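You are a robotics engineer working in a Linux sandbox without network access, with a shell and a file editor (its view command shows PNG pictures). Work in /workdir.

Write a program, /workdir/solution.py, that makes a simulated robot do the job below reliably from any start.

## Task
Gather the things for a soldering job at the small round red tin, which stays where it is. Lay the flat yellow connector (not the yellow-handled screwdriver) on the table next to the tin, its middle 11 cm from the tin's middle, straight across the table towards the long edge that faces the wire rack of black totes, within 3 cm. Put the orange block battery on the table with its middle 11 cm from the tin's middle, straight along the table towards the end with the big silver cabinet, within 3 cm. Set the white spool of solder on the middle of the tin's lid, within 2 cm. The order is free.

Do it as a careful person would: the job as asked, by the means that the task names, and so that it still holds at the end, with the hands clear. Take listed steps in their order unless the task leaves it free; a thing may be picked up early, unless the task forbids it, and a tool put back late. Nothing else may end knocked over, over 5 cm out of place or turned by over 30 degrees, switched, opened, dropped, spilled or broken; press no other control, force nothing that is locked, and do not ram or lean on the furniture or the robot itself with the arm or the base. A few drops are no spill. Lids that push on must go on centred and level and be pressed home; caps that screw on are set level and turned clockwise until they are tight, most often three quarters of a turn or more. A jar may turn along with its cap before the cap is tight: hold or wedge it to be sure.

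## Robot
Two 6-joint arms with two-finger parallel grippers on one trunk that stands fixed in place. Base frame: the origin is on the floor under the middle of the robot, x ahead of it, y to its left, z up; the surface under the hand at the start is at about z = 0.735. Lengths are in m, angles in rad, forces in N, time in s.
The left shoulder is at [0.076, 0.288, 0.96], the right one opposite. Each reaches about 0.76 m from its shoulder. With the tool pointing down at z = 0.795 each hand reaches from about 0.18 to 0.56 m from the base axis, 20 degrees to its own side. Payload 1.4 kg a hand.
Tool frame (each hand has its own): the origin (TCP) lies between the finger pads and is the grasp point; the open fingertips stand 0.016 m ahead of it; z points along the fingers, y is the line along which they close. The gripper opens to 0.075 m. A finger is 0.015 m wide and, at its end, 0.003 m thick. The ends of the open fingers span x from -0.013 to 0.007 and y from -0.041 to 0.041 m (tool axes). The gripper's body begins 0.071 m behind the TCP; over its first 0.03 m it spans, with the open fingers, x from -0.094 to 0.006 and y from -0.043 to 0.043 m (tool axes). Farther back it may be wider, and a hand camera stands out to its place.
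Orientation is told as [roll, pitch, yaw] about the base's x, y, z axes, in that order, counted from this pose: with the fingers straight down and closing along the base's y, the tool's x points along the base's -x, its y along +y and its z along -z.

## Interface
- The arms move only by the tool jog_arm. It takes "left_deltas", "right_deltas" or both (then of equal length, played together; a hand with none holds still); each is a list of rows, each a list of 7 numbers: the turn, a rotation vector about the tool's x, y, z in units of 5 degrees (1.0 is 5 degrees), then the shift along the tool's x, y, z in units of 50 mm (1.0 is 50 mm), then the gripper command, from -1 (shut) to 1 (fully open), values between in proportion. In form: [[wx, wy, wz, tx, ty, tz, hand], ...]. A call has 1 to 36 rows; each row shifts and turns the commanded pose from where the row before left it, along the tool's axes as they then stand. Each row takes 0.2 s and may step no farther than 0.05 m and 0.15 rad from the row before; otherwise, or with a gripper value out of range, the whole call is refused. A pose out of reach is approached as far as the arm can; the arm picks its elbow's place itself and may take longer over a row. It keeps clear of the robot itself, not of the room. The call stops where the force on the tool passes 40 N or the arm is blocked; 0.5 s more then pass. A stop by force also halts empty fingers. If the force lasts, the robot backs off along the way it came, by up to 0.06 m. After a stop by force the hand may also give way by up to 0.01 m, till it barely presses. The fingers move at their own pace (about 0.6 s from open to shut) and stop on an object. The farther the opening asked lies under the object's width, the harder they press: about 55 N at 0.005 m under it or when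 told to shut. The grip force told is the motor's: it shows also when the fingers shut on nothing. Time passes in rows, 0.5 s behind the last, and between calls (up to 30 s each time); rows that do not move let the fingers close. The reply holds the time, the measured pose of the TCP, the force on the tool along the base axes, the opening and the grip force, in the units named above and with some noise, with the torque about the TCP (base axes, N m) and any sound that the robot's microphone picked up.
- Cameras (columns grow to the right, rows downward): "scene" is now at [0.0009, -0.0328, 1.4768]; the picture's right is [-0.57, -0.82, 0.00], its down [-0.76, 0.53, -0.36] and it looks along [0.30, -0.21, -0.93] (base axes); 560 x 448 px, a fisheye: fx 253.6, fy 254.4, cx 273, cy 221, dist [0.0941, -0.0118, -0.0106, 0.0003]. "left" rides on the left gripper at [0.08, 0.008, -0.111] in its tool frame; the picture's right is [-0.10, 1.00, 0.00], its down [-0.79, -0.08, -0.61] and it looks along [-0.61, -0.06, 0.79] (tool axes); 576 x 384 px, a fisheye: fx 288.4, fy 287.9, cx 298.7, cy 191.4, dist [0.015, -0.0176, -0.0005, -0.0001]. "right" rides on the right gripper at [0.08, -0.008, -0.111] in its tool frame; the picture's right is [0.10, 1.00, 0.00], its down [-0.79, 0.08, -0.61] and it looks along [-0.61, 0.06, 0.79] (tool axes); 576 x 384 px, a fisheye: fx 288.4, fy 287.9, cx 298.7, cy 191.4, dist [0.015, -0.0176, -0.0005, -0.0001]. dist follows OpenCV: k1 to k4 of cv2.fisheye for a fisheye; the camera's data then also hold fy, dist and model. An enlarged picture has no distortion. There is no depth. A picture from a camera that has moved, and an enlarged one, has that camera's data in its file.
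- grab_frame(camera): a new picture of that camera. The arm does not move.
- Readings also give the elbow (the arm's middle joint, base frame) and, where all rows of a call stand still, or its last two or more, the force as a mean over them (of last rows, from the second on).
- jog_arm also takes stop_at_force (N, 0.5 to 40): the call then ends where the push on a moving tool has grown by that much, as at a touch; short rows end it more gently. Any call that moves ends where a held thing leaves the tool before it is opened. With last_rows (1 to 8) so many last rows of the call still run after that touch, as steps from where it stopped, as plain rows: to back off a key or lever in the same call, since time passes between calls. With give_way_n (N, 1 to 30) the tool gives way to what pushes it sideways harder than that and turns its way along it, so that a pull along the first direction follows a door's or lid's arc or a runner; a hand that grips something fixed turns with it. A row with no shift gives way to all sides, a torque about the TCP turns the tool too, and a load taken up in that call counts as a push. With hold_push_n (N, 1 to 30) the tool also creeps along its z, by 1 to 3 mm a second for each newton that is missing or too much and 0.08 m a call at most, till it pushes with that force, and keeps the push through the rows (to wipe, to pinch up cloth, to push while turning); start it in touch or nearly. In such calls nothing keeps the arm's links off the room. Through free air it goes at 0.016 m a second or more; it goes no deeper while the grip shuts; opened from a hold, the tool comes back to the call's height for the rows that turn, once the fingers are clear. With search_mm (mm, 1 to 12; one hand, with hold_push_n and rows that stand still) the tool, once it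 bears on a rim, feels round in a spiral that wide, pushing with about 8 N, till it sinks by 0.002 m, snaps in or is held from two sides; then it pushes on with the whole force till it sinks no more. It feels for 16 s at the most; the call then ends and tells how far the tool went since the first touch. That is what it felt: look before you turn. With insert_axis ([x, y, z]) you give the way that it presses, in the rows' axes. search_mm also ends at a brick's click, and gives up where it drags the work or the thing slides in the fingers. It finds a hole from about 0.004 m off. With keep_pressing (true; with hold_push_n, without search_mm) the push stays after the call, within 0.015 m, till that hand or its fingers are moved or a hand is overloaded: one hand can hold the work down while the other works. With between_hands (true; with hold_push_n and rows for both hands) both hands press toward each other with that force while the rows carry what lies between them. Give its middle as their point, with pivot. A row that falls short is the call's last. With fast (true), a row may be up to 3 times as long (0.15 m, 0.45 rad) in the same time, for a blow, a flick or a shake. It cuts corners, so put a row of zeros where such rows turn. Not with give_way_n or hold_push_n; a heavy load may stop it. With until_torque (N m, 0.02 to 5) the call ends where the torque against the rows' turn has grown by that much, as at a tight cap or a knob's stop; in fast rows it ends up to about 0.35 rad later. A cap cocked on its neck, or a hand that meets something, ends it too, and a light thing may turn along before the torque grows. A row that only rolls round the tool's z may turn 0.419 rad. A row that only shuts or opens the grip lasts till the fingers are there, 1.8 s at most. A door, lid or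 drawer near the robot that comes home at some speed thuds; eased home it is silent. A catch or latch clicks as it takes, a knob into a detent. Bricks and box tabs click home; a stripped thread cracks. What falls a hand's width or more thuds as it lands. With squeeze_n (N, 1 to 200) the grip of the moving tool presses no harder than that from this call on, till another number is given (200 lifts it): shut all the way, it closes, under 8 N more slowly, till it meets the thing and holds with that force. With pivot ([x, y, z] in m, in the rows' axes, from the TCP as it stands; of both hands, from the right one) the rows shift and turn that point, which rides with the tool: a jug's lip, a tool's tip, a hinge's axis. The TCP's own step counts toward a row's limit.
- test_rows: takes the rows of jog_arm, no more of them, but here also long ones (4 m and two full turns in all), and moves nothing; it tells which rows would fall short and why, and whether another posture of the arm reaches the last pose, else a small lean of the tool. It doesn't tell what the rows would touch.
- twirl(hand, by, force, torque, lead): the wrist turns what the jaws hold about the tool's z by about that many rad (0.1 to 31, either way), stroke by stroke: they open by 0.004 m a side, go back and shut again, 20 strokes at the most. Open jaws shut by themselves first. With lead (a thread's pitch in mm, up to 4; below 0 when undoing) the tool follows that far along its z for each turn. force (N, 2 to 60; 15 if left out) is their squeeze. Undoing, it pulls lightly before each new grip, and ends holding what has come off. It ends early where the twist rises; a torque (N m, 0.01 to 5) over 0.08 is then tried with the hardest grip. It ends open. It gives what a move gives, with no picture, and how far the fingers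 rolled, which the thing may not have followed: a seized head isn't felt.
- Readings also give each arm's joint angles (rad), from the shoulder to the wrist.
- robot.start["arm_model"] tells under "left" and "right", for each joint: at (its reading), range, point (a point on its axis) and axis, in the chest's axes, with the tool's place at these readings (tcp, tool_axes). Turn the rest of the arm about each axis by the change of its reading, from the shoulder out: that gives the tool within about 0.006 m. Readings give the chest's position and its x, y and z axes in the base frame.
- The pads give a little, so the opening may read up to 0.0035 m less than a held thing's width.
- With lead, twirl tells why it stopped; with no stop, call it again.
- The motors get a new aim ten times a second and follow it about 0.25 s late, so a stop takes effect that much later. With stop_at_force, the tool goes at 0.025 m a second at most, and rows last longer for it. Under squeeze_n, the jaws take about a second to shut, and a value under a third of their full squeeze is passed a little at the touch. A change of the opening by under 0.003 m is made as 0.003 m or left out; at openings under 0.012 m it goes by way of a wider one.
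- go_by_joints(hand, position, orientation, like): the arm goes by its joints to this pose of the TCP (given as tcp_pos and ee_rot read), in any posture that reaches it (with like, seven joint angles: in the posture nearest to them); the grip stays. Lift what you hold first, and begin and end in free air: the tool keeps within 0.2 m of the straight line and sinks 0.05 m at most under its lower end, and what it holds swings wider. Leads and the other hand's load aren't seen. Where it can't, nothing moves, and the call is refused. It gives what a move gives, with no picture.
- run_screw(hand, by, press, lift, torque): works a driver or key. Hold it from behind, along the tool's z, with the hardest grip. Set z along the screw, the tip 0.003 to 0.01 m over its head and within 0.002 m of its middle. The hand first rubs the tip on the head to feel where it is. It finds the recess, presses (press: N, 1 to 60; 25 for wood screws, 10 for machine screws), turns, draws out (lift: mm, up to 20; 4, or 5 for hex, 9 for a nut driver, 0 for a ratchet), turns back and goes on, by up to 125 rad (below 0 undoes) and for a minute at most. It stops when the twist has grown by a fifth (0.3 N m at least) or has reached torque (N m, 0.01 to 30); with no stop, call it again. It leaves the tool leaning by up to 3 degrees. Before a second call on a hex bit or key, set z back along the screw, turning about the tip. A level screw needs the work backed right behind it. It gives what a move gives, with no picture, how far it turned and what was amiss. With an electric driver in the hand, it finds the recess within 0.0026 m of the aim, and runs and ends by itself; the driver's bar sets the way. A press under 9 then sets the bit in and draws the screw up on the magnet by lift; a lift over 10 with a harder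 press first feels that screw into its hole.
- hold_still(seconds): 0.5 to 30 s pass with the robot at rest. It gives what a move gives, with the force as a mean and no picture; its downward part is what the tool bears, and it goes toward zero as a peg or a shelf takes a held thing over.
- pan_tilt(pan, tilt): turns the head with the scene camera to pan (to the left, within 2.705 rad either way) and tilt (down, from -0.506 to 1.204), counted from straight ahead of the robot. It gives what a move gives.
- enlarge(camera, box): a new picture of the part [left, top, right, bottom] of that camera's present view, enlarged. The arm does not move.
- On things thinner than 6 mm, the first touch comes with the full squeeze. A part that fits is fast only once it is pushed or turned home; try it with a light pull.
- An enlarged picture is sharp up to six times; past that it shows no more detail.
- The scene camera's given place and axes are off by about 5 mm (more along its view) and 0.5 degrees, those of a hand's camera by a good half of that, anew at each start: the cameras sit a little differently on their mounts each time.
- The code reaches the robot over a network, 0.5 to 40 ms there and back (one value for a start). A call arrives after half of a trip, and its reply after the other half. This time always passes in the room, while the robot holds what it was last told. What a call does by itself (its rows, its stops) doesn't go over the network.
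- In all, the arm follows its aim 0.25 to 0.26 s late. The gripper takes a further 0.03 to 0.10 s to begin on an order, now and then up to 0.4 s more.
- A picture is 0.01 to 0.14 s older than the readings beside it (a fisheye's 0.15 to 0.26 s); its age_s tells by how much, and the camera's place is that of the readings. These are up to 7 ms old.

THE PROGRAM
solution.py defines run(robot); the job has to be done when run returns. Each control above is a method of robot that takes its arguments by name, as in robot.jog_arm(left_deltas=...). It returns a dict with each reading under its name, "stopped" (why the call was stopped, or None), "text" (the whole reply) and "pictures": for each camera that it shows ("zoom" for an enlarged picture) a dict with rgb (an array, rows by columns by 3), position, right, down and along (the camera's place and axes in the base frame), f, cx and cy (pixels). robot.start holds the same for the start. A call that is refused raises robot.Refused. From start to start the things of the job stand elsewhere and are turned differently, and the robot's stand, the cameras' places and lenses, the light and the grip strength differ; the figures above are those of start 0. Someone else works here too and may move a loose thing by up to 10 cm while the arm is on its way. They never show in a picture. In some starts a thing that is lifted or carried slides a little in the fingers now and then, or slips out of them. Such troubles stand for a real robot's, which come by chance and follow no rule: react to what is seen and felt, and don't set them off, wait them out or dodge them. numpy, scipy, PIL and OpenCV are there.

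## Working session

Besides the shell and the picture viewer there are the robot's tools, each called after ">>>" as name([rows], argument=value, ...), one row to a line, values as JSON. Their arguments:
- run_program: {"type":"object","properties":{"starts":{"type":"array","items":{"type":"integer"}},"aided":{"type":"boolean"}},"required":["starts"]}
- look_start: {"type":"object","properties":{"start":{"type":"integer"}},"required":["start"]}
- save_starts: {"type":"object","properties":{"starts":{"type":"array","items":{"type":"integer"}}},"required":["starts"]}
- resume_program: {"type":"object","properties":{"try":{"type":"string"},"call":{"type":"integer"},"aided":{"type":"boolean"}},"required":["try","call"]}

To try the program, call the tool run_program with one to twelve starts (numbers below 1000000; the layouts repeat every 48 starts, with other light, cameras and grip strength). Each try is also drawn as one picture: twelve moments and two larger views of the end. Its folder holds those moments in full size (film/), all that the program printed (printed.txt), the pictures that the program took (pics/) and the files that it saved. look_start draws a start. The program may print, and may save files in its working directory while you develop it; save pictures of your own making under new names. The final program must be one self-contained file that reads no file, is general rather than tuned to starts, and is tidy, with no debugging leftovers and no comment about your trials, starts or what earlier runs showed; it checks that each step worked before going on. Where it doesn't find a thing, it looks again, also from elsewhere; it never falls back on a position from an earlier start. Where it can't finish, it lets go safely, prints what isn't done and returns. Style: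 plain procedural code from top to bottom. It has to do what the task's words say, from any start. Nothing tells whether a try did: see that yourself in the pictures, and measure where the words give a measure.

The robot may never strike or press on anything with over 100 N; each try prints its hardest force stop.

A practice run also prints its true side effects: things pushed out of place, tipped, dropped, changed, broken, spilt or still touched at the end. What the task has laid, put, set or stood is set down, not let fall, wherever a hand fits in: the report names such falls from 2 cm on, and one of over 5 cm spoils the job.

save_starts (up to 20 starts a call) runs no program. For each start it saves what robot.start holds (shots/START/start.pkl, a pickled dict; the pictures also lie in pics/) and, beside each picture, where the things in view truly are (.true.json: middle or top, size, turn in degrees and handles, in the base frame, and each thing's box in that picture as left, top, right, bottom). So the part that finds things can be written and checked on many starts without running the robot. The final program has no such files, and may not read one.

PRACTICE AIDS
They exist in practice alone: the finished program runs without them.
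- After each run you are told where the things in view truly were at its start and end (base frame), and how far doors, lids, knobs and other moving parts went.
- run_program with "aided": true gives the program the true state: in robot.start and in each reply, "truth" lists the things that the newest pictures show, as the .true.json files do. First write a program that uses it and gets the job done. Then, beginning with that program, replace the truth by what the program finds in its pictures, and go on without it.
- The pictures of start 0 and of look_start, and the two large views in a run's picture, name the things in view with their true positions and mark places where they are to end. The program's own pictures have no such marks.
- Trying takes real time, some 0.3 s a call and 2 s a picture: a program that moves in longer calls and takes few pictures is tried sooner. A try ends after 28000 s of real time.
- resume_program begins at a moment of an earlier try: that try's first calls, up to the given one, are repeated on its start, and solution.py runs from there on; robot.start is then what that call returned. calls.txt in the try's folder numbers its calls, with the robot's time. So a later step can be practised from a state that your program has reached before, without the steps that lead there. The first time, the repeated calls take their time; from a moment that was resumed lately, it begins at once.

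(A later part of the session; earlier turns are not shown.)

View /workdir/pics/m1.png

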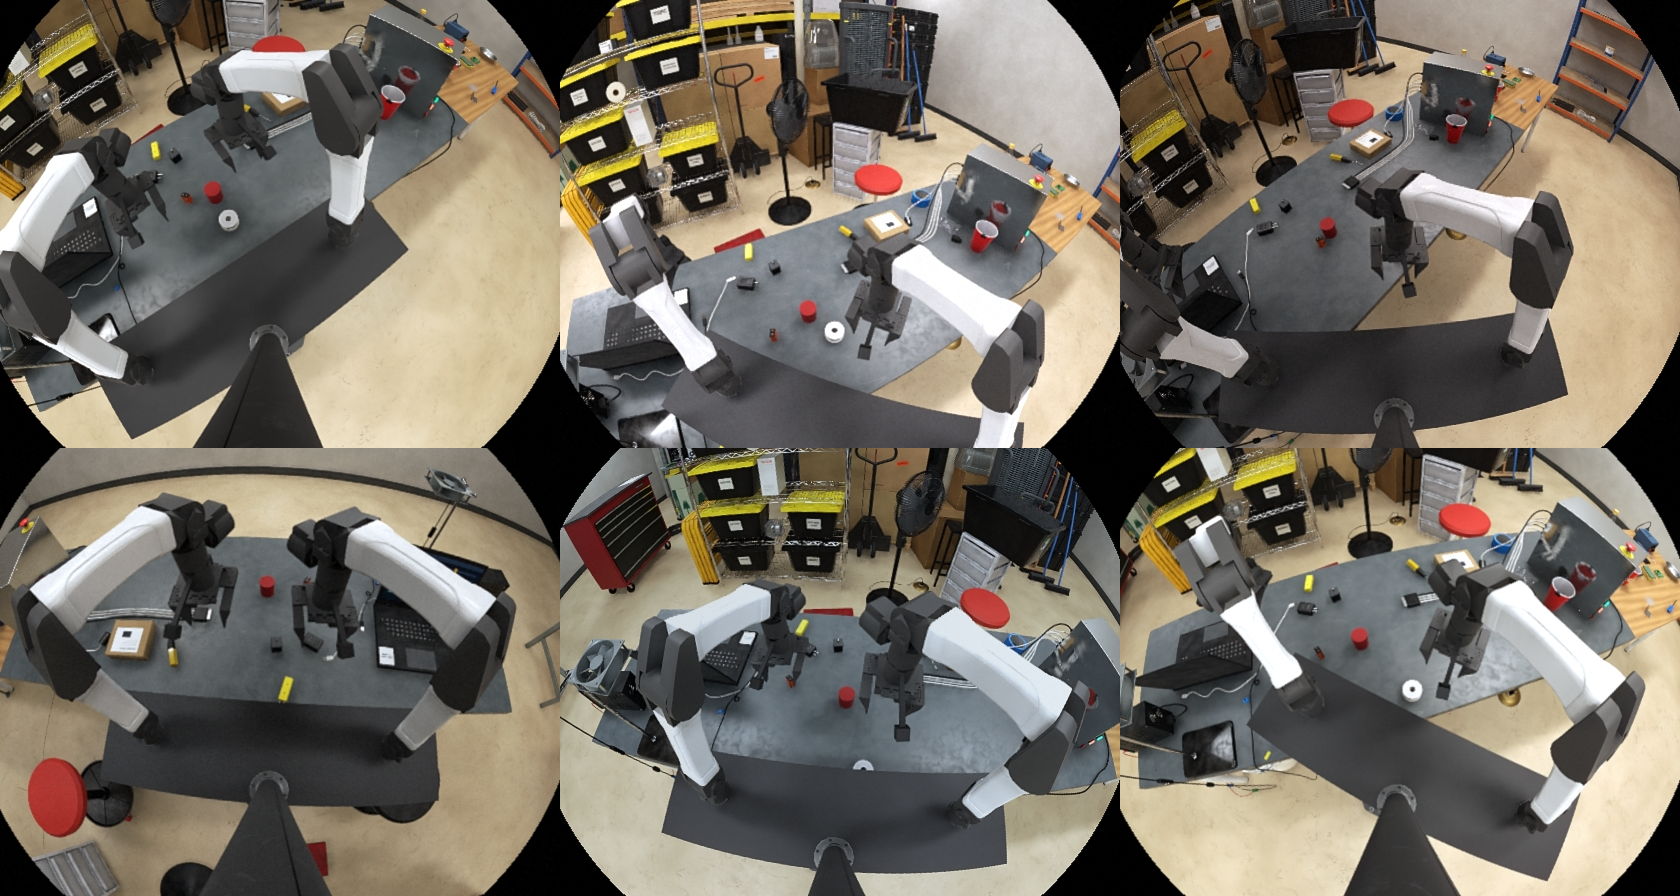

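```bash
cd /workdir; cat > tab.py <<'E'
import json,pickle,glob,numpy as np
STARTS=[s for s in range(48) if s!=45]
def truth(s):
    T={}
    for c in ['scene','left','right']:
        for t in json.load(open(f'shots/{s}/pics/000_{c}.true.json'))['things']:
            T.setdefault(t['name'],t)
    return T
def start(s): return pickle.load(open(f'shots/{s}/start.pkl','rb'))
def mont(ims,n):
    h=max(i.shape[0] for i in ims);w=max(i.shape[1] for i in ims)
    o=np.zeros((h*((len(ims)+n-1)//n),w*n,3),np.uint8)
    for k,i in enumerate(ims): o[k//n*h:k//n*h+i.shape[0],k%n*w:k%n*w+i.shape[1]]=i
    return o
E
python3 - <<'E'
from tab import *
sh={'L':np.array([.06,.3]),'R':np.array([.06,-.3])}
allT={}
for s in STARTS:
    T=truth(s); tb=T['work table']; a=np.radians(tb['yaw']+90)
    R=np.array([[np.cos(a),-np.sin(a)],[np.sin(a),np.cos(a)]])
    tin=np.array(tb['top'][:2])+R@[-.18,.1]
    o=f"{s:2d} yaw {tb['yaw']+90:4.0f} tin {tin.round(2)}"
    for n,t in T.items():
        if 'centre' in t and n not in allT: allT[n]=(R.T@(np.array(t['centre'][:2])-tin)).round(3),t.get('size'),t.get('yaw',0)-tb['yaw']-90,t.get('foot_top_z',t.get('top_z'))
    for n,p in [('con',T.get('thermocouple connector')),('bat',T.get('block battery')),('spo',T.get('solder spool'))]:
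        if p is None: o+=f' |{n} none';continue
        c=np.array(p['centre'][:2]); rel=R.T@(c-tin)
        o+=f" |{n} rel {rel[0]:6.3f} {rel[1]:6.3f} L{np.linalg.norm(c-sh['L']):.3f} R{np.linalg.norm(c-sh['R']):.3f}"
    for n,d in [('tin',[0,0]),('gc',[.11,0]),('gb',[0,-.11])]:
        c=tin+R@d
        o+=f" |{n} L{np.linalg.norm(c-sh['L']):.2f} R{np.linalg.norm(c-sh['R']):.2f}"
    print(o)
for k,v in allT.items(): print(k,v)
E
```

```text
 0 yaw    0 tin [ 0.41 -0.1 ] |con rel  0.304  0.095 L0.722 R0.717 |bat rel  0.040  0.082 L0.503 R0.481 |spo rel -0.102  0.007 L0.465 R0.323 |tin L0.53 R0.40 |gc L0.61 R0.50 |gb L0.62 R0.36
 1 yaw    0 tin [ 0.41 -0.05] |con rel  0.337  0.096 L0.732 R0.769 |bat rel  0.008  0.205 L0.386 R0.579 |spo rel -0.166  0.038 L0.362 R0.342 |tin L0.49 R0.43 |gc L0.58 R0.52 |gb L0.58 R0.38
 2 yaw    0 tin [0.41 0.  ] |con rel  0.313  0.197 L0.671 R0.829 |bat rel  0.047  0.195 L0.411 R0.635 |spo rel -0.228 -0.064 L0.384 R0.266 |tin L0.46 R0.46 |gc L0.55 R0.55 |gb L0.54 R0.40
 3 yaw    0 tin [0.41 0.  ] |con rel  0.321  0.093 L0.702 R0.778 |bat rel -0.041  0.072 L0.384 R0.484 |spo rel -0.134 -0.076 L0.434 R0.311 |tin L0.46 R0.46 |gc L0.55 R0.55 |gb L0.54 R0.40
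 4 yaw    0 tin [ 0.41 -0.1 ] |con rel  0.310  0.062 L0.742 R0.710 |bat rel -0.032  0.154 L0.402 R0.476 |spo rel -0.100 -0.033 L0.500 R0.301 |tin L0.53 R0.40 |gc L0.61 R0.50 |gb L0.62 R0.36
 5 yaw   45 tin [0.36 0.22] |con rel  0.348  0.118 L0.526 R0.967 |bat rel -0.027  0.127 L0.192 R0.620 |spo rel -0.092 -0.048 L0.324 R0.500 |tin L0.31 R0.60 |gc L0.38 R0.71 |gb L0.41 R0.58
 6 yaw    0 tin [ 0.41 -0.1 ] |con rel  0.303  0.045 L0.743 R0.697 |bat rel -0.038  0.174 L0.385 R0.487 |spo rel -0.196 -0.078 L0.502 R0.196 |tin L0.53 R0.40 |gc L0.61 R0.50 |gb L0.62 R0.36
 7 yaw   45 tin [0.33 0.25] |con rel  0.352  0.117 L0.517 R0.985 |bat rel -0.036  0.092 L0.175 R0.619 |spo rel -0.181 -0.106 L0.326 R0.411 |tin L0.27 R0.61 |gc L0.34 R0.72 |gb L0.36 R0.59
 8 yaw   45 tin [0.4  0.25] |con rel  0.338  0.169 L0.552 R1.020 |bat rel  0.043  0.085 L0.309 R0.714 |spo rel -0.090 -0.154 L0.439 R0.540 |tin L0.34 R0.65 |gc L0.42 R0.76 |gb L0.43 R0.63
 9 yaw   45 tin [0.36 0.22] |con rel  0.355  0.117 L0.533 R0.973 |bat rel -0.024  0.070 L0.239 R0.600 |spo rel -0.133 -0.135 L0.405 R0.447 |tin L0.31 R0.60 |gc L0.38 R0.71 |gb L0.41 R0.58
10 yaw    0 tin [ 0.41 -0.05] |con rel  0.304  0.036 L0.725 R0.714 |bat rel -0.038  0.171 L0.360 R0.524 |spo rel -0.158 -0.023 L0.420 R0.297 |tin L0.49 R0.43 |gc L0.58 R0.52 |gb L0.58 R0.38
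11 yaw   45 tin [0.33 0.33] |con rel  0.331  0.133 L0.538 R1.036 |bat rel -0.003  0.140 L0.204 R0.740 |spo rel -0.212 -0.106 L0.276 R0.443 |tin L0.27 R0.68 |gc L0.36 R0.78 |gb L0.35 R0.65
12 yaw    0 tin [ 0.41 -0.05] |con rel  0.305  0.054 L0.719 R0.722 |bat rel  0.117  0.089 L0.535 R0.577 |spo rel -0.131 -0.027 L0.436 R0.313 |tin L0.49 R0.43 |gc L0.58 R0.52 |gb L0.58 R0.38
13 yaw   45 tin [0.54 0.18] |con rel  0.345  0.128 L0.667 R1.032 |bat rel -0.017  0.054 L0.436 R0.665 |spo rel -0.253 -0.100 L0.520 R0.437 |tin L0.49 R0.68 |gc L0.56 R0.79 |gb L0.59 R0.69
14 yaw    0 tin [ 0.41 -0.05] |con rel  0.297  0.061 L0.709 R0.718 |bat rel -0.047  0.194 L0.341 R0.538 |spo rel -0.113 -0.196 L0.595 R0.243 |tin L0.49 R0.43 |gc L0.58 R0.52 |gb L0.58 R0.38
15 yaw    0 tin [ 0.41 -0.05] |con rel  0.335  0.154 L0.712 R0.795 |bat rel  0.014  0.145 L0.418 R0.537 |spo rel -0.010 -0.174 L0.625 R0.348 |tin L0.49 R0.43 |gc L0.58 R0.52 |gb L0.58 R0.38
16 yaw   45 tin [0.36 0.22] |con rel  0.357  0.098 L0.541 R0.970 |bat rel -0.054  0.124 L0.178 R0.595 |spo rel -0.139 -0.224 L0.494 R0.447 |tin L0.31 R0.60 |gc L0.38 R0.71 |gb L0.41 R0.58
17 yaw    0 tin [ 0.41 -0.1 ] |con rel  0.313  0.096 L0.729 R0.726 |bat rel  0.126  0.195 L0.518 R0.619 |spo rel -0.123 -0.218 L0.658 R0.228 |tin L0.53 R0.40 |gc L0.61 R0.50 |gb L0.62 R0.36
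18 yaw    0 tin [0.41 0.  ] |con rel  0.342  0.095 L0.722 R0.797 |bat rel  0.060  0.123 L0.447 R0.589 |spo rel -0.218 -0.049 L0.373 R0.284 |tin L0.46 R0.46 |gc L0.55 R0.55 |gb L0.54 R0.40
19 yaw   45 tin [0.4  0.25] |con rel  0.328  0.092 L0.563 R0.989 |bat rel  0.076  0.133 L0.313 R0.762 |spo rel -0.140  0.036 L0.242 R0.525 |tin L0.34 R0.65 |gc L0.42 R0.76 |gb L0.43 R0.63
20 yaw    0 tin [ 0.41 -0.1 ] |con rel  0.308  0.133 L0.710 R0.737 |bat rel -0.031  0.189 L0.382 R0.503 |spo rel -0.221 -0.129 L0.545 R0.147 |tin L0.53 R0.40 |gc L0.61 R0.50 |gb L0.62 R0.36
21 yaw    0 tin [ 0.41 -0.05] |con rel  0.353  0.138 L0.734 R0.803 |bat rel  0.058  0.074 L0.493 R0.521 |spo rel -0.055 -0.195 L0.620 R0.300 |tin L0.49 R0.43 |gc L0.58 R0.52 |gb L0.58 R0.38
22 yaw    0 tin [ 0.41 -0.1 ] |con none |bat rel  0.055  0.150 L0.476 R0.535 |spo rel -0.165 -0.231 L0.658 R0.188 |tin L0.53 R0.40 |gc L0.61 R0.50 |gb L0.62 R0.36
23 yaw   45 tin [0.4  0.25] |con rel  0.348  0.083 L0.584 R1.006 |bat rel  0.061  0.198 L0.276 R0.776 |spo rel -0.156 -0.150 L0.423 R0.474 |tin L0.34 R0.65 |gc L0.42 R0.76 |gb L0.43 R0.63
24 yaw   45 tin [0.36 0.22] |con rel  0.137  0.072 L0.353 R0.752 |bat rel -0.031  0.123 L0.193 R0.616 |spo rel -0.217 -0.036 L0.312 R0.381 |tin L0.31 R0.60 |gc L0.38 R0.71 |gb L0.41 R0.58
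25 yaw   45 tin [0.33 0.25] |con rel  0.338  0.065 L0.517 R0.956 |bat rel -0.044  0.083 L0.176 R0.608 |spo rel -0.026 -0.200 L0.439 R0.553 |tin L0.27 R0.61 |gc L0.34 R0.72 |gb L0.36 R0.59
26 yaw   45 tin [0.4  0.25] |con rel  0.363  0.063 L0.605 R1.016 |bat rel  0.124  0.111 L0.366 R0.799 |spo rel -0.150 -0.210 L0.483 R0.483 |tin L0.34 R0.65 |gc L0.42 R0.76 |gb L0.43 R0.63
27 yaw    0 tin [ 0.41 -0.05] |con rel  0.304  0.108 L0.697 R0.746 |bat rel  0.115  0.190 L0.492 R0.640 |spo rel -0.033 -0.184 L0.621 R0.324 |tin L0.49 R0.43 |gc L0.58 R0.52 |gb L0.58 R0.38
28 yaw    0 tin [ 0.41 -0.1 ] |con rel  0.302  0.059 L0.736 R0.702 |bat rel  0.084  0.151 L0.500 R0.558 |spo rel -0.136 -0.094 L0.538 R0.239 |tin L0.53 R0.40 |gc L0.61 R0.50 |gb L0.62 R0.36
29 yaw    0 tin [ 0.41 -0.05] |con rel  0.319  0.058 L0.730 R0.736 |bat rel  0.043  0.117 L0.457 R0.538 |spo rel -0.152 -0.007 L0.408 R0.313 |tin L0.49 R0.43 |gc L0.58 R0.52 |gb L0.58 R0.38
30 yaw   45 tin [0.36 0.29] |con rel  0.341  0.060 L0.570 R1.006 |bat rel -0.051  0.198 L0.156 R0.704 |spo rel -0.160 -0.065 L0.289 R0.490 |tin L0.30 R0.66 |gc L0.38 R0.77 |gb L0.39 R0.64
31 yaw   45 tin [0.33 0.25] |con rel  0.343  0.111 L0.510 R0.975 |bat rel  0.051  0.193 L0.208 R0.745 |spo rel -0.166 -0.086 L0.306 R0.430 |tin L0.27 R0.61 |gc L0.34 R0.72 |gb L0.36 R0.59
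32 yaw    0 tin [ 0.41 -0.1 ] |con rel  0.306  0.122 L0.712 R0.731 |bat rel  0.117  0.121 L0.544 R0.567 |spo rel -0.130 -0.031 L0.484 R0.277 |tin L0.53 R0.40 |gc L0.61 R0.50 |gb L0.62 R0.36
33 yaw  180 tin [0.59 0.05] |con rel  0.364  0.080 L0.369 R0.317 |bat rel -0.033  0.139 L0.684 R0.601 |spo rel -0.046 -0.192 L0.579 R0.791 |tin L0.59 R0.64 |gc L0.49 R0.55 |gb L0.55 R0.70
34 yaw   45 tin [0.33 0.25] |con rel  0.372  0.099 L0.541 R0.999 |bat rel  0.053  0.157 L0.218 R0.729 |spo rel -0.072 -0.210 L0.437 R0.507 |tin L0.27 R0.61 |gc L0.34 R0.72 |gb L0.36 R0.59
35 yaw    0 tin [ 0.41 -0.05] |con rel  0.354  0.149 L0.732 R0.809 |bat rel -0.040  0.131 L0.380 R0.491 |spo rel -0.148 -0.177 L0.564 R0.215 |tin L0.49 R0.43 |gc L0.58 R0.52 |gb L0.58 R0.38
36 yaw  180 tin [ 0.64 -0.  ] |con rel  0.328  0.072 L0.449 R0.340 |bat rel  0.047  0.176 L0.715 R0.547 |spo rel -0.087 -0.005 L0.729 R0.733 |tin L0.65 R0.65 |gc L0.56 R0.56 |gb L0.61 R0.71
37 yaw   45 tin [0.36 0.22] |con rel  0.326  0.097 L0.512 R0.940 |bat rel -0.007  0.070 L0.250 R0.616 |spo rel -0.076 -0.011 L0.292 R0.524 |tin L0.31 R0.60 |gc L0.38 R0.71 |gb L0.41 R0.58
38 yaw   45 tin [0.33 0.33] |con rel  0.328  0.114 L0.537 R1.027 |bat rel  0.032  0.076 L0.255 R0.740 |spo rel -0.137  0.007 L0.176 R0.557 |tin L0.27 R0.68 |gc L0.36 R0.78 |gb L0.35 R0.65
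39 yaw   45 tin [0.36 0.29] |con rel  0.332  0.076 L0.556 R1.002 |bat rel  0.128  0.210 L0.333 R0.863 |spo rel -0.192 -0.075 L0.295 R0.456 |tin L0.30 R0.66 |gc L0.38 R0.77 |gb L0.39 R0.64
40 yaw    0 tin [ 0.41 -0.1 ] |con none |bat rel  0.046  0.156 L0.465 R0.532 |spo rel -0.085 -0.231 L0.684 R0.267 |tin L0.53 R0.40 |gc L0.61 R0.50 |gb L0.62 R0.36
41 yaw   45 tin [0.36 0.22] |con rel  0.369  0.083 L0.557 R0.978 |bat rel  0.145  0.070 L0.361 R0.759 |spo rel -0.144 -0.223 L0.493 R0.442 |tin L0.31 R0.60 |gc L0.38 R0.71 |gb L0.41 R0.58
42 yaw    0 tin [ 0.41 -0.05] |con rel  0.328  0.170 L0.701 R0.798 |bat rel  0.006  0.201 L0.386 R0.575 |spo rel -0.177 -0.007 L0.397 R0.298 |tin L0.49 R0.43 |gc L0.58 R0.52 |gb L0.58 R0.38
43 yaw    0 tin [0.41 0.  ] |con rel  0.291  0.115 L0.667 R0.764 |bat rel  0.051  0.113 L0.442 R0.576 |spo rel -0.039 -0.185 L0.576 R0.332 |tin L0.46 R0.46 |gc L0.55 R0.55 |gb L0.54 R0.40
44 yaw   45 tin [0.36 0.22] |con rel  0.296  0.111 L0.479 R0.915 |bat rel  0.024  0.158 L0.212 R0.680 |spo rel -0.246 -0.089 L0.370 R0.340 |tin L0.31 R0.60 |gc L0.38 R0.71 |gb L0.41 R0.58
46 yaw    0 tin [0.41 0.  ] |con rel  0.314  0.081 L0.699 R0.766 |bat rel  0.111  0.111 L0.498 R0.618 |spo rel -0.120 -0.200 L0.550 R0.251 |tin L0.46 R0.46 |gc L0.55 R0.55 |gb L0.54 R0.40
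47 yaw    0 tin [0.41 0.  ] |con rel  0.355  0.118 L0.728 R0.820 |bat rel  0.094  0.082 L0.495 R0.586 |spo rel -0.197 -0.099 L0.427 R0.253 |tin L0.46 R0.46 |gc L0.55 R0.55 |gb L0.54 R0.40
thermocouple connector (array([0.304, 0.095]), [0.026, 0.083, 0.022], -104.0, [0.735, 0.757])
block battery (array([0.04 , 0.082]), [0.026, 0.017, 0.048], 42.0, [0.735, 0.783])
solder spool (array([-0.102,  0.007]), [0.058, 0.058, 0.031], -155.0, [0.735, 0.766])
flux tin lid (array([0., 0.]), [0.055, 0.054, 0.012], -90.0, [0.782, 0.794])
flux tin (array([0., 0.]), [0.05, 0.05, 0.056], -90.0, [0.735, 0.791])
rubber grommet (array([-0.031,  0.375]), [0.022, 0.022, 0.006], -90.0, [0.735, 0.741])
motor connector (array([ 0.115, -0.214]), [0.062, 0.052, 0.02], -90.0, [0.735, 0.755])
splice connector (array([-0.085,  0.42 ]), [0.018, 0.012, 0.011], -70.0, [0.735, 0.746])
data plug (array([0.116, 0.335]), [0.014, 0.038, 0.008], -90.0, [0.735, 0.743])
usb cable (array([0.051, 0.425]), None, 0.0, 0.738)
power adapter (array([0.196, 0.152]), [0.078, 0.042, 0.028], 60.0, [0.735, 0.763])
stepper motor (array([0.22 , 0.045]), [0.035, 0.035, 0.058], -80.0, [0.735, 0.793])
usb plug (array([0.248, 0.21 ]), [0.034, 0.014, 0.007], -80.0, [0.735, 0.742])
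laptop lid (array([-0.002,  0.567]), None, 0.0, None)
blower rotor (array([-0.185,  0.542]), None, 0.0, None)
screwdriver (array([ 0.229, -0.303]), [0.175, 0.029, 0.025], -160.0, [0.733, 0.761])
laptop (array([0.152, 0.558]), [0.357, 0.25, 0.019], -93.0, [0.735, 0.754])
blower stand (array([-0.223,  0.589]), [0.222, 0.194, 0.427], -90.0, [0.735, 1.162])
laptop power button (array([0.061, 0.713]), None, -45.0, None)
blower lead (array([-0.313,  0.667]), None, -45.0, 1.123)
carton lid (array([ 0.214, -0.452]), None, 0.0, None)
small carton (array([ 0.228, -0.452]), [0.15, 0.13, 0.036], -90.0, [0.735, 0.771])
inline regulator (array([-0.313,  0.667]), [0.02, 0.012, 0.055], -90.0, [0.835, 0.89])
regulator lead (array([-0.313,  0.667]), None, 0.0, 0.835)
```

```bash
cd /workdir; cat > kin.py <<'E'
import numpy as np, cv2
from scipy.spatial.transform import Rotation as Rot
R0=np.diag([-1.,1,-1])
def rot_of(rpy): return Rot.from_euler('xyz',rpy).as_matrix()@R0
def rpy_of(R): return Rot.from_matrix(R@R0).as_euler('xyz')
def project(cam,P):
    P=np.asarray(P,float); d=P-cam['position']
    x,y,z=d@cam['right'],d@cam['down'],d@cam['along']
    fy=cam.get('fy',cam['f'])
    if cam.get('model')=='fisheye':
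        r=np.hypot(x,y)+1e-12; th=np.arctan2(r,z); k=cam['dist']; t2=th*th
        s=th*(1+t2*(k[0]+t2*(k[1]+t2*(k[2]+t2*k[3]))))/r
    else: s=1/z
    return np.stack([cam['cx']+cam['f']*x*s,cam['cy']+fy*y*s],-1)
def rays(cam,uv):
    uv=np.asarray(uv,float)
    x=(uv[...,0]-cam['cx'])/cam['f']; y=(uv[...,1]-cam['cy'])/cam.get('fy',cam['f'])
    if cam.get('model')=='fisheye':
        r=np.hypot(x,y)+1e-12; k=cam['dist']; th=r.copy()
        for _ in range(12):
            t2=th*th; th=r/(1+t2*(k[0]+t2*(k[1]+t2*(k[2]+t2*k[3]))))
        s=np.sin(th)/r; x,y,z=x*s,y*s,np.cos(th)
    else: z=np.ones_like(x)
    d=x[...,None]*cam['right']+y[...,None]*cam['down']+z[...,None]*cam['along']
    return d/np.linalg.norm(d,axis=-1,keepdims=True)
E
cat kin.py > solution.py; cat >> solution.py <<'E'
import pickle
def run(robot):
    s=robot.start
    print(s.keys())
    T={t['name']:t for t in s['truth']} if isinstance(s['truth'],list) else s['truth']
    print(T)
    r=robot.pan_tilt(pan=0.0,tilt=1.0)
    print(r['text'], r['pictures'].keys())
    r=robot.grab_frame(camera='scene'); cam=r['pictures']['scene']
    for p,w in [(T['thermocouple connector']['centre'],40),(T['flux tin']['centre'],45),(s['right_tcp_pos']+np.array([0,0,.05]),70),(s['left_tcp_pos']+np.array([0,0,.05]),70)]:
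        u,v=project(cam,p)
        r=robot.enlarge(camera='scene',box=[int(u-w),int(v-w),int(u+w),int(v+w)])
        print({k:(v if k!='rgb' else v.shape) for k,v in r['pictures']['zoom'].items()})
    print(r['text'])
    r=robot.go_by_joints(hand='right',position=[.55,-.2,.95],orientation=list(rpy_of(Rot.from_euler('xyz',[0,-1.2,0]).as_matrix()@R0@Rot.from_rotvec([0,0,1.57]).as_matrix())))
    print(r['text'])
    p=np.array(r['right_tcp_pos'])+np.array([-.1,0,.03]);u,v=project(cam,p);w=80
    r=robot.enlarge(camera='scene',box=[int(u-w),int(v-w),int(u+w),int(v+w)])
    r=robot.grab_frame(camera='left')
    r=robot.grab_frame(camera='right')
    r=robot.jog_arm(right_deltas=[[0,0,0,0,0,0,-1]]*3)
    print(r['text'],r['pictures'].keys())
    r=robot.enlarge(camera='scene',box=[int(u-w),int(v-w),int(u+w),int(v+w)])
    r=robot.test_rows(right_deltas=[[0,0,0,0,0,8,1]])
    print(r)
E
```

```text
(no output)
```

>>> run_program(starts=[0], aided=true)

```text
start 0: the program ran to its end; ended at 5 s after 13 calls; force stops 0; side effects: none; picture: runs/005_start0/film.png
truly, at the start (base frame, m): thermocouple connector middle [0.714, -0.005, 0.746], turned -104.0 degrees; work table top [0.59, -0.2, 0.735], turned -90.0 degrees; block battery middle [0.45, -0.018, 0.759], turned 42.0 degrees; solder spool middle [0.308, -0.093, 0.75], turned -155.0 degrees; flux tin lid middle [0.41, -0.1, 0.788], turned -90.0 degrees; flux tin middle [0.41, -0.1, 0.763], turned -90.0 degrees; rubber grommet middle [0.379, 0.275, 0.738], turned -90.0 degrees; motor connector middle [0.525, -0.314, 0.745], turned -90.0 degrees; splice connector middle [0.325, 0.32, 0.74], turned -70.0 degrees; data plug middle [0.526, 0.235, 0.739], turned -90.0 degrees; usb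 cable middle [0.461, 0.325, 0.737]; power adapter middle [0.606, 0.052, 0.749], turned 60.0 degrees; stepper motor middle [0.63, -0.055, 0.764], turned -80.0 degrees; usb plug middle [0.658, 0.11, 0.738], turned -80.0 degrees; laptop lid middle [0.408, 0.467, 0.871], turned to 107.0 degrees (shut 0.0, open 135.0); blower rotor middle [0.225, 0.442, 1.144], turned to 0.0 degrees (shut 0.0, open 360.0)
truly, at the end (base frame, m): thermocouple connector middle [0.714, -0.005, 0.746], turned -104.0 degrees; work table top [0.59, -0.2, 0.735], turned -90.0 degrees; block battery middle [0.45, -0.018, 0.759], turned 42.0 degrees; solder spool middle [0.308, -0.093, 0.75], turned -155.0 degrees; flux tin lid middle [0.41, -0.1, 0.788], turned -90.0 degrees; motor connector middle [0.525, -0.314, 0.745], turned -90.0 degrees; stepper motor middle [0.63, -0.055, 0.764], turned -80.0 degrees; flux tin middle [0.41, -0.1, 0.763], turned -90.0 degrees; rubber grommet middle [0.379, 0.275, 0.738], turned -90.0 degrees; screwdriver middle [0.639, -0.403, 0.747], turned -160.0 degrees; splice connector middle [0.325, 0.32, 0.74], turned -70.0 degrees; power adapter middle [0.606, 0.052, 0.749], turned 60.0 degrees; usb cable middle [0.461, 0.325, 0.737]; usb plug middle [0.658, 0.11, 0.738], turned -80.0 degrees; laptop lid middle [0.408, 0.467, 0.871], turned to 107.0 degrees (shut 0.0, open 135.0); carton lid middle [0.624, -0.552, 0.77], turned to -0.0 degrees (shut 0.0, open 150.0)
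truly, parts that move: laptop lid turns from 0 (shut) to 135 (open) degrees: 107 at the start, 107 to 107 on the way, 107 at the end; blower rotor turns from 0 (shut) to 360 (open) degrees: 0 at the start, 0 to 0 on the way, 0 at the end; carton lid turns from 0 (shut) to 150 (open) degrees: -0 at the start, -0 to -0 on the way, -0 at the end
sture reaches the last pose from here)', 'truth': [{'name': 'thermocouple connector', 'centre': [0.714, -0.005, 0.746], 'size': [0.026, 0.083, 0.022], 'yaw': -104.0, 'tilt': 0, 'foot_top_z': [0.735, 0.757]}, {'name': 'work table', 'top': [0.59, -0.2, 0.735], 'size': [2.1, 0.45], 'yaw': -90.0}, {'name': 'block battery', 'centre': [0.45, -0.018, 0.759], 'size': [0.026, 0.017, 0.048], 'yaw': 42.0, 'tilt': 0, 'foot_top_z': [0.735, 0.783]}, {'name': 'solder spool', 'centre': [0.308, -0.093, 0.75], 'size': [0.058, 0.058, 0.031], 'yaw': -155.0, 'tilt': 0, 'foot_top_z': [0.735, 0.766]}, {'name': 'flux tin lid', 'centre': [0.41, -0.1, 0.788], 'size': [0.055, 0.054, 0.012], 'yaw': -90.0, 'tilt': 0, 'foot_top_z': [0.782, 0.794]}, {'name': 'motor connector', 'centre': [0.525, -0.314, 0.745], 'size': [0.062, 0.052, 0.02], 'yaw': -90.0, 'tilt': 0, 'foot_top_z': [0.735, 0.755]}, {'name': 'stepper motor', 'centre': [0.63, -0.055, 0.764], 'size': [0.035, 0.035, 0.058], 'yaw': -80.0, 'tilt': 0, 'foot_top_z': [0.735, 0.793]}, {'name': 'flux tin', 'centre': [0.41, -0.1, 0.763], 'size': [0.05, 0.05, 0.056], 'yaw': -90.0, 'tilt': 0, 'foot_top_z': [0.735, 0.791]}, {'name': 'rubber grommet', 'centre': [0.379, 0.275, 0.738], 'size': [0.022, 0.022, 0.006], 'yaw': -90.0, 'tilt': 0, 'foot_top_z': [0.735, 0.741]}, {'name': 'screwdriver', 'centre': [0.639, -0.403, 0.747], 'size': [0.175, 0.029, 0.025], 'yaw': -160.0, 'tilt': 1, 'foot_top_z': [0.733, 0.761]}, {'name':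 'splice connector', 'centre': [0.325, 0.32, 0.74], 'size': [0.018, 0.012, 0.011], 'yaw': -70.0, 'tilt': 0, 'foot_top_z': [0.735, 0.746]}, {'name': 'power adapter', 'centre': [0.606, 0.052, 0.749], 'size': [0.078, 0.042, 0.028], 'yaw': 60.0, 'tilt': 0, 'foot_top_z': [0.735, 0.763]}, {'name': 'usb cable', 'centre': [0.461, 0.325, 0.737], 'corners': [[0.655, 0.127, 0.738], [0.412, 0.577, 0.738], [0.412, 0.577, 0.738], [0.655, 0.127, 0.738]], 'top_z': 0.738}, {'name': 'usb plug', 'centre': [0.658, 0.11, 0.738], 'size': [0.034, 0.014, 0.007], 'yaw': -80.0, 'tilt': 0, 'foot_top_z': [0.735, 0.742]}, {'name': 'laptop lid', 'centre': [0.408, 0.467, 0.871], 'handles': [[0.373, 0.468, 0.984]], 'moves': 'turns', 'axis': [-0.05, -1.0, 0.0], 'pivot': [0.444, 0.465, 0.758], 'now': 107.0, 'shut_open': [0.0, 135.0]}, {'name': 'carton lid', 'centre': [0.624, -0.552, 0.77], 'handles': [[0.57, -0.552, 0.755]], 'moves': 'turns', 'axis': [0.0, 1.0, 0.0], 'pivot': [0.703, -0.552, 0.772], 'now': -0.0, 'shut_open': [0.0, 150.0]}], 'pictures': {}}
```

```bash
cd /workdir; ls runs/005_start0 runs/005_start0/*/; cut -c1-400 runs/005_start0/printed.txt; cat runs/005_start0/calls.txt | cut -c1-200
```

```text
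runs/005_start0:
calls.txt
film
film.png
pics
printed.txt
solution.py

runs/005_start0/film/:
00_0s.png
01_0s.png
02_0s.png
03_1s.png
04_1s.png
05_1s.png
06_1s.png
07_1s.png
08_1s.png
09_5s.png
10_5s.png
11_5s.png

runs/005_start0/pics/:
000_left.json
000_left.png
000_right.json
000_right.png
000_scene.json
000_scene.png
002_scene.json
002_scene.png
003_zoom.json
003_zoom.png
004_zoom.json
004_zoom.png
005_zoom.json
005_zoom.png
006_zoom.json
006_zoom.png
008_zoom.json
008_zoom.png
009_left.json
009_left.png
010_right.json
010_right.png
012_zoom.json
012_zoom.png
dict_keys(['stopped', 'text', 't', 'left_tcp_pos', 'left_ee_rot', 'left_force', 'left_ft_torque', 'left_grip_width', 'left_grasp_force', 'left_joint angles', 'left_elbow', 'right_tcp_pos', 'right_ee_rot', 'right_force', 'right_ft_torque', 'right_grip_width', 'right_grasp_force', 'right_joint angles', 'right_elbow', 'chest position', 'chest axes', 'head pan, tilt', 'truth', 'pictures', 'arm_model']
{'thermocouple connector': {'name': 'thermocouple connector', 'centre': [0.714, -0.005, 0.746], 'size': [0.026, 0.083, 0.022], 'yaw': -104.0, 'tilt': 0, 'foot_top_z': [0.735, 0.757]}, 'work table': {'name': 'work table', 'top': [0.59, -0.2, 0.735], 'size': [2.1, 0.45], 'yaw': -90.0}, 'block battery': {'name': 'block battery', 'centre': [0.45, -0.018, 0.759], 'size': [0.026, 0.017, 0.048], 'yaw': 4
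t: 1.5
left_tcp_pos: [0.3225, 0.0809, 0.9403]
left_ee_rot: [-0.01, 0.002, -0.003]
left_force: [-0.5, -0.7, 0.1]
left_ft_torque: [0.0, -0.03, 0.01]
left_grip_width: 0.075
left_grasp_force: 0.1
left_joint angles: [0.618, 0.407, 0.0, 1.491, 1.239, 1.562, 0.613]
left_elbow: [0.1608, 0.2279, 1.202]
right_tcp_pos: [0.3414, -0.1984, 0.9392]
right_ee_rot: [0.009, 0.0, 0.0]
right_force: [-0.4, 0.0, 0.1]
right_ft_torque: [-0.01, 0.0, 0.01]
right_grip_width: 0.075
right_grasp_force: 0.0
right_joint angles: [0.3, 0.271, 0.0, 1.679, 1.189, 1.564, 0.3]
right_elbow: [0.1461, -0.273, 1.2141]
chest position: [-0.0002, -0.0, 0.9602]
chest axes: [[1.0, 0.0, 0.0], [0.0, 1.0, 0.0], [0.0, 0.0, 1.0]]
head pan, tilt: [0.0, 1.0] dict_keys([])
{'position': array([0.0255, 0.    , 1.4897]), 'right': array([ 8.e-04, -1.e+00,  0.e+00]), 'down': array([-8.416e-01, -7.000e-04, -5.401e-01]), 'along': array([ 5.401e-01,  4.000e-04, -8.416e-01]), 'f': 1717.9, 'cx': 272.8, 'cy': 593.5, 'age_s': 0.19, 'rgb': (560, 560, 3)}
{'position': array([0.0256, 0.    , 1.4897]), 'right': array([ 8.e-04, -1.e+00,  0.e+00]), 'down': array([-8.416e-01, -7.000e-04, -5.401e-01]), 'along': array([ 5.401e-01,  4.000e-04, -8.416e-01]), 'f': 1523.2, 'cx': 91.7, 'cy': 148.2, 'age_s': 0.187, 'rgb': (560, 560, 3)}
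{'position': array([0.0256, 0.    , 1.4897]), 'right': array([ 8.e-04, -1.e+00,  0.e+00]), 'down': array([-8.416e-01, -7.000e-04, -5.401e-01]), 'along': array([ 5.401e-01,  5.000e-04, -8.416e-01]), 'f': 895.8, 'cx': -42.6, 'cy': 275.8, 'age_s': 0.193, 'rgb': (560, 560, 3)}
{'position': array([0.0256, 0.    , 1.4897]), 'right': array([ 8.e-04, -1.e+00,  0.e+00]), 'down': array([-8.416e-01, -7.000e-04, -5.401e-01]), 'along': array([ 5.401e-01,  5.000e-04, -8.416e-01]), 'f': 954.2, 'cx': 427.6, 'cy': 246.4, 'age_s': 0.2, 'rgb': (560, 560, 3)}
3.76 times; it has an f, cx and cy of its own
t: 3.0
left_tcp_pos: [0.3225, 0.0808, 0.9403]
left_ee_rot: [-0.01, 0.002, -0.003]
left_force: [-1.8, -0.1, 0.1]
left_ft_torque: [-0.02, -0.01, -0.01]
left_grip_width: 0.075
left_grasp_force: 0.1
left_joint angles: [0.618, 0.407, 0.0, 1.491, 1.239, 1.562, 0.613]
left_elbow: [0.1608, 0.2279, 1.202]
right_tcp_pos: [0.5507, -0.1969, 0.9529]
right_ee_rot: [1.206, -0.004, -1.564]
right_force: [1.5, 0.0, 2.9]
right_ft_torque: [-0.08, 0.12, 0.05]
right_grip_width: 0.075
right_grasp_force: 0.0
right_joint angles: [0.173, 0.269, 0.0, 2.309, -0.639, 1.726, 1.627]
right_elbow: [0.1489, -0.285, 1.2139]
chest position: [-0.0002, -0.0, 0.9602]
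chest axes: [[1.0, 0.0, 0.0], [0.0, 1.0, 0.0], [0.0, 0.0, 1.0]]
head pan, tilt: [0.0, 1.0]
t: 4.7
left_tcp_pos: [0.3225, 0.0809, 0.9403]
left_ee_rot: [-0.01, 0.002, -0.003]
left_force: [-0.5, 0.0, 0.1]
left_mean force: [0.05, -0.06, -0.05]
left_ft_torque: [0.01, -0.01, 0.02]
left_grip_width: 0.075
left_grasp_force: 0.1
left_joint angles: [0.618, 0.407, 0.0, 1.491, 1.239, 1.562, 0.613]
left_elbow: [0.1608, 0.2279, 1.202]
right_tcp_pos: [0.5501, -0.1976, 0.9524]
right_ee_rot: [1.208, -0.004, -1.564]
right_force: [1.1, 0.1, 1.5]
right_mean force: [0.99, 0.95, 0.97]
right_ft_torque: [0.02, 0.03, 0.0]
right_grip_width: 0.0
right_grasp_force: 37.4
right_joint angles: [0.171, 0.269, 0.0, 2.314, -0.646, 1.726, 1.627]
right_elbow: [0.1489, -0.285, 1.2139]
right joints allow a turn about the tool's z of: [0.349, -3.665]
chest position: [-0.0002, -0.0, 0.9602]
chest axes: [[1.0, 0.0, 0.0], [0.0, 1.0, 0.0], [0.0, 0.0, 1.0]]
head pan, tilt: [0.0, 1.0] dict_keys([])
{'stopped': None, 'text': 'right hand would fall short: row 1 (row 1: the arm is stretched; short by 0.113 m and 0.0 rad; no clear posture reaches the last pose from here)', 'right hand would fall short': 'row 1 (row 1: the arm is stretched; short by 0.113 m and 0.0 rad; no clear posture reaches the last pose from here)', 'truth': [{'name': 'thermocouple connector', 'centre': [0.714, -0.005, 0.746
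1 1.5 s pan_tilt
2 1.5 s grab_frame
3 1.5 s enlarge
4 1.6 s enlarge
5 1.6 s enlarge
6 1.6 s enlarge
7 3.0 s go_by_joints
8 3.1 s enlarge
9 3.1 s grab_frame
10 3.1 s grab_frame
11 4.7 s jog_arm
12 4.7 s enlarge
13 4.8 s test_rows
```

View /workdir/runs/005_start0/film.png

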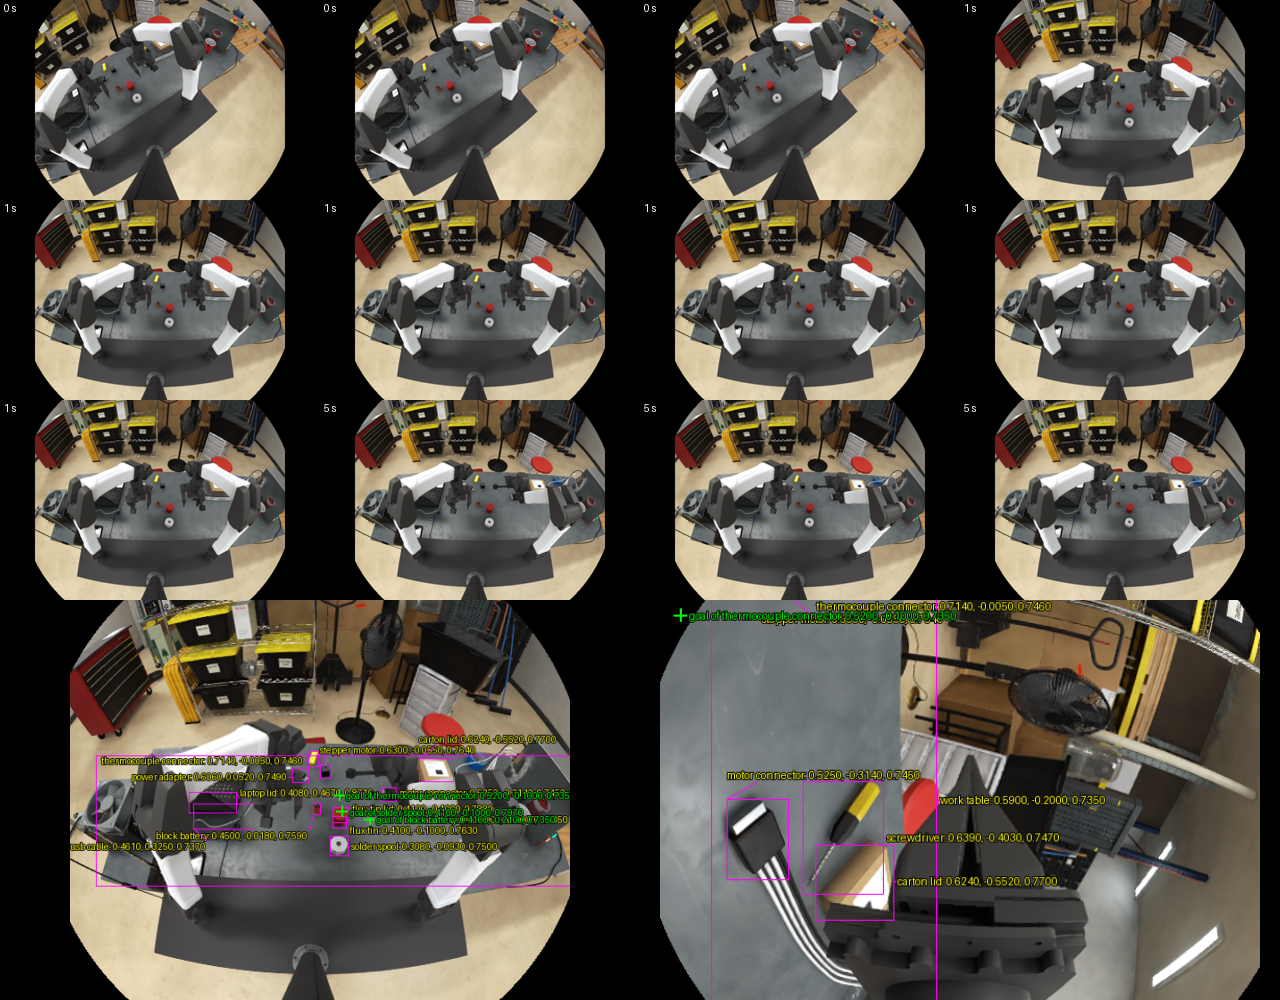

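```bash
cd /workdir; python3 - <<'E'
from tab import *; import cv2
ims=[cv2.imread(f'runs/005_start0/pics/{n}_zoom.png') for n in ['003','004','005','006','008','012']]
cv2.imwrite('pics/m2.png',mont(ims,3))
E
```

```text
(no output)
```

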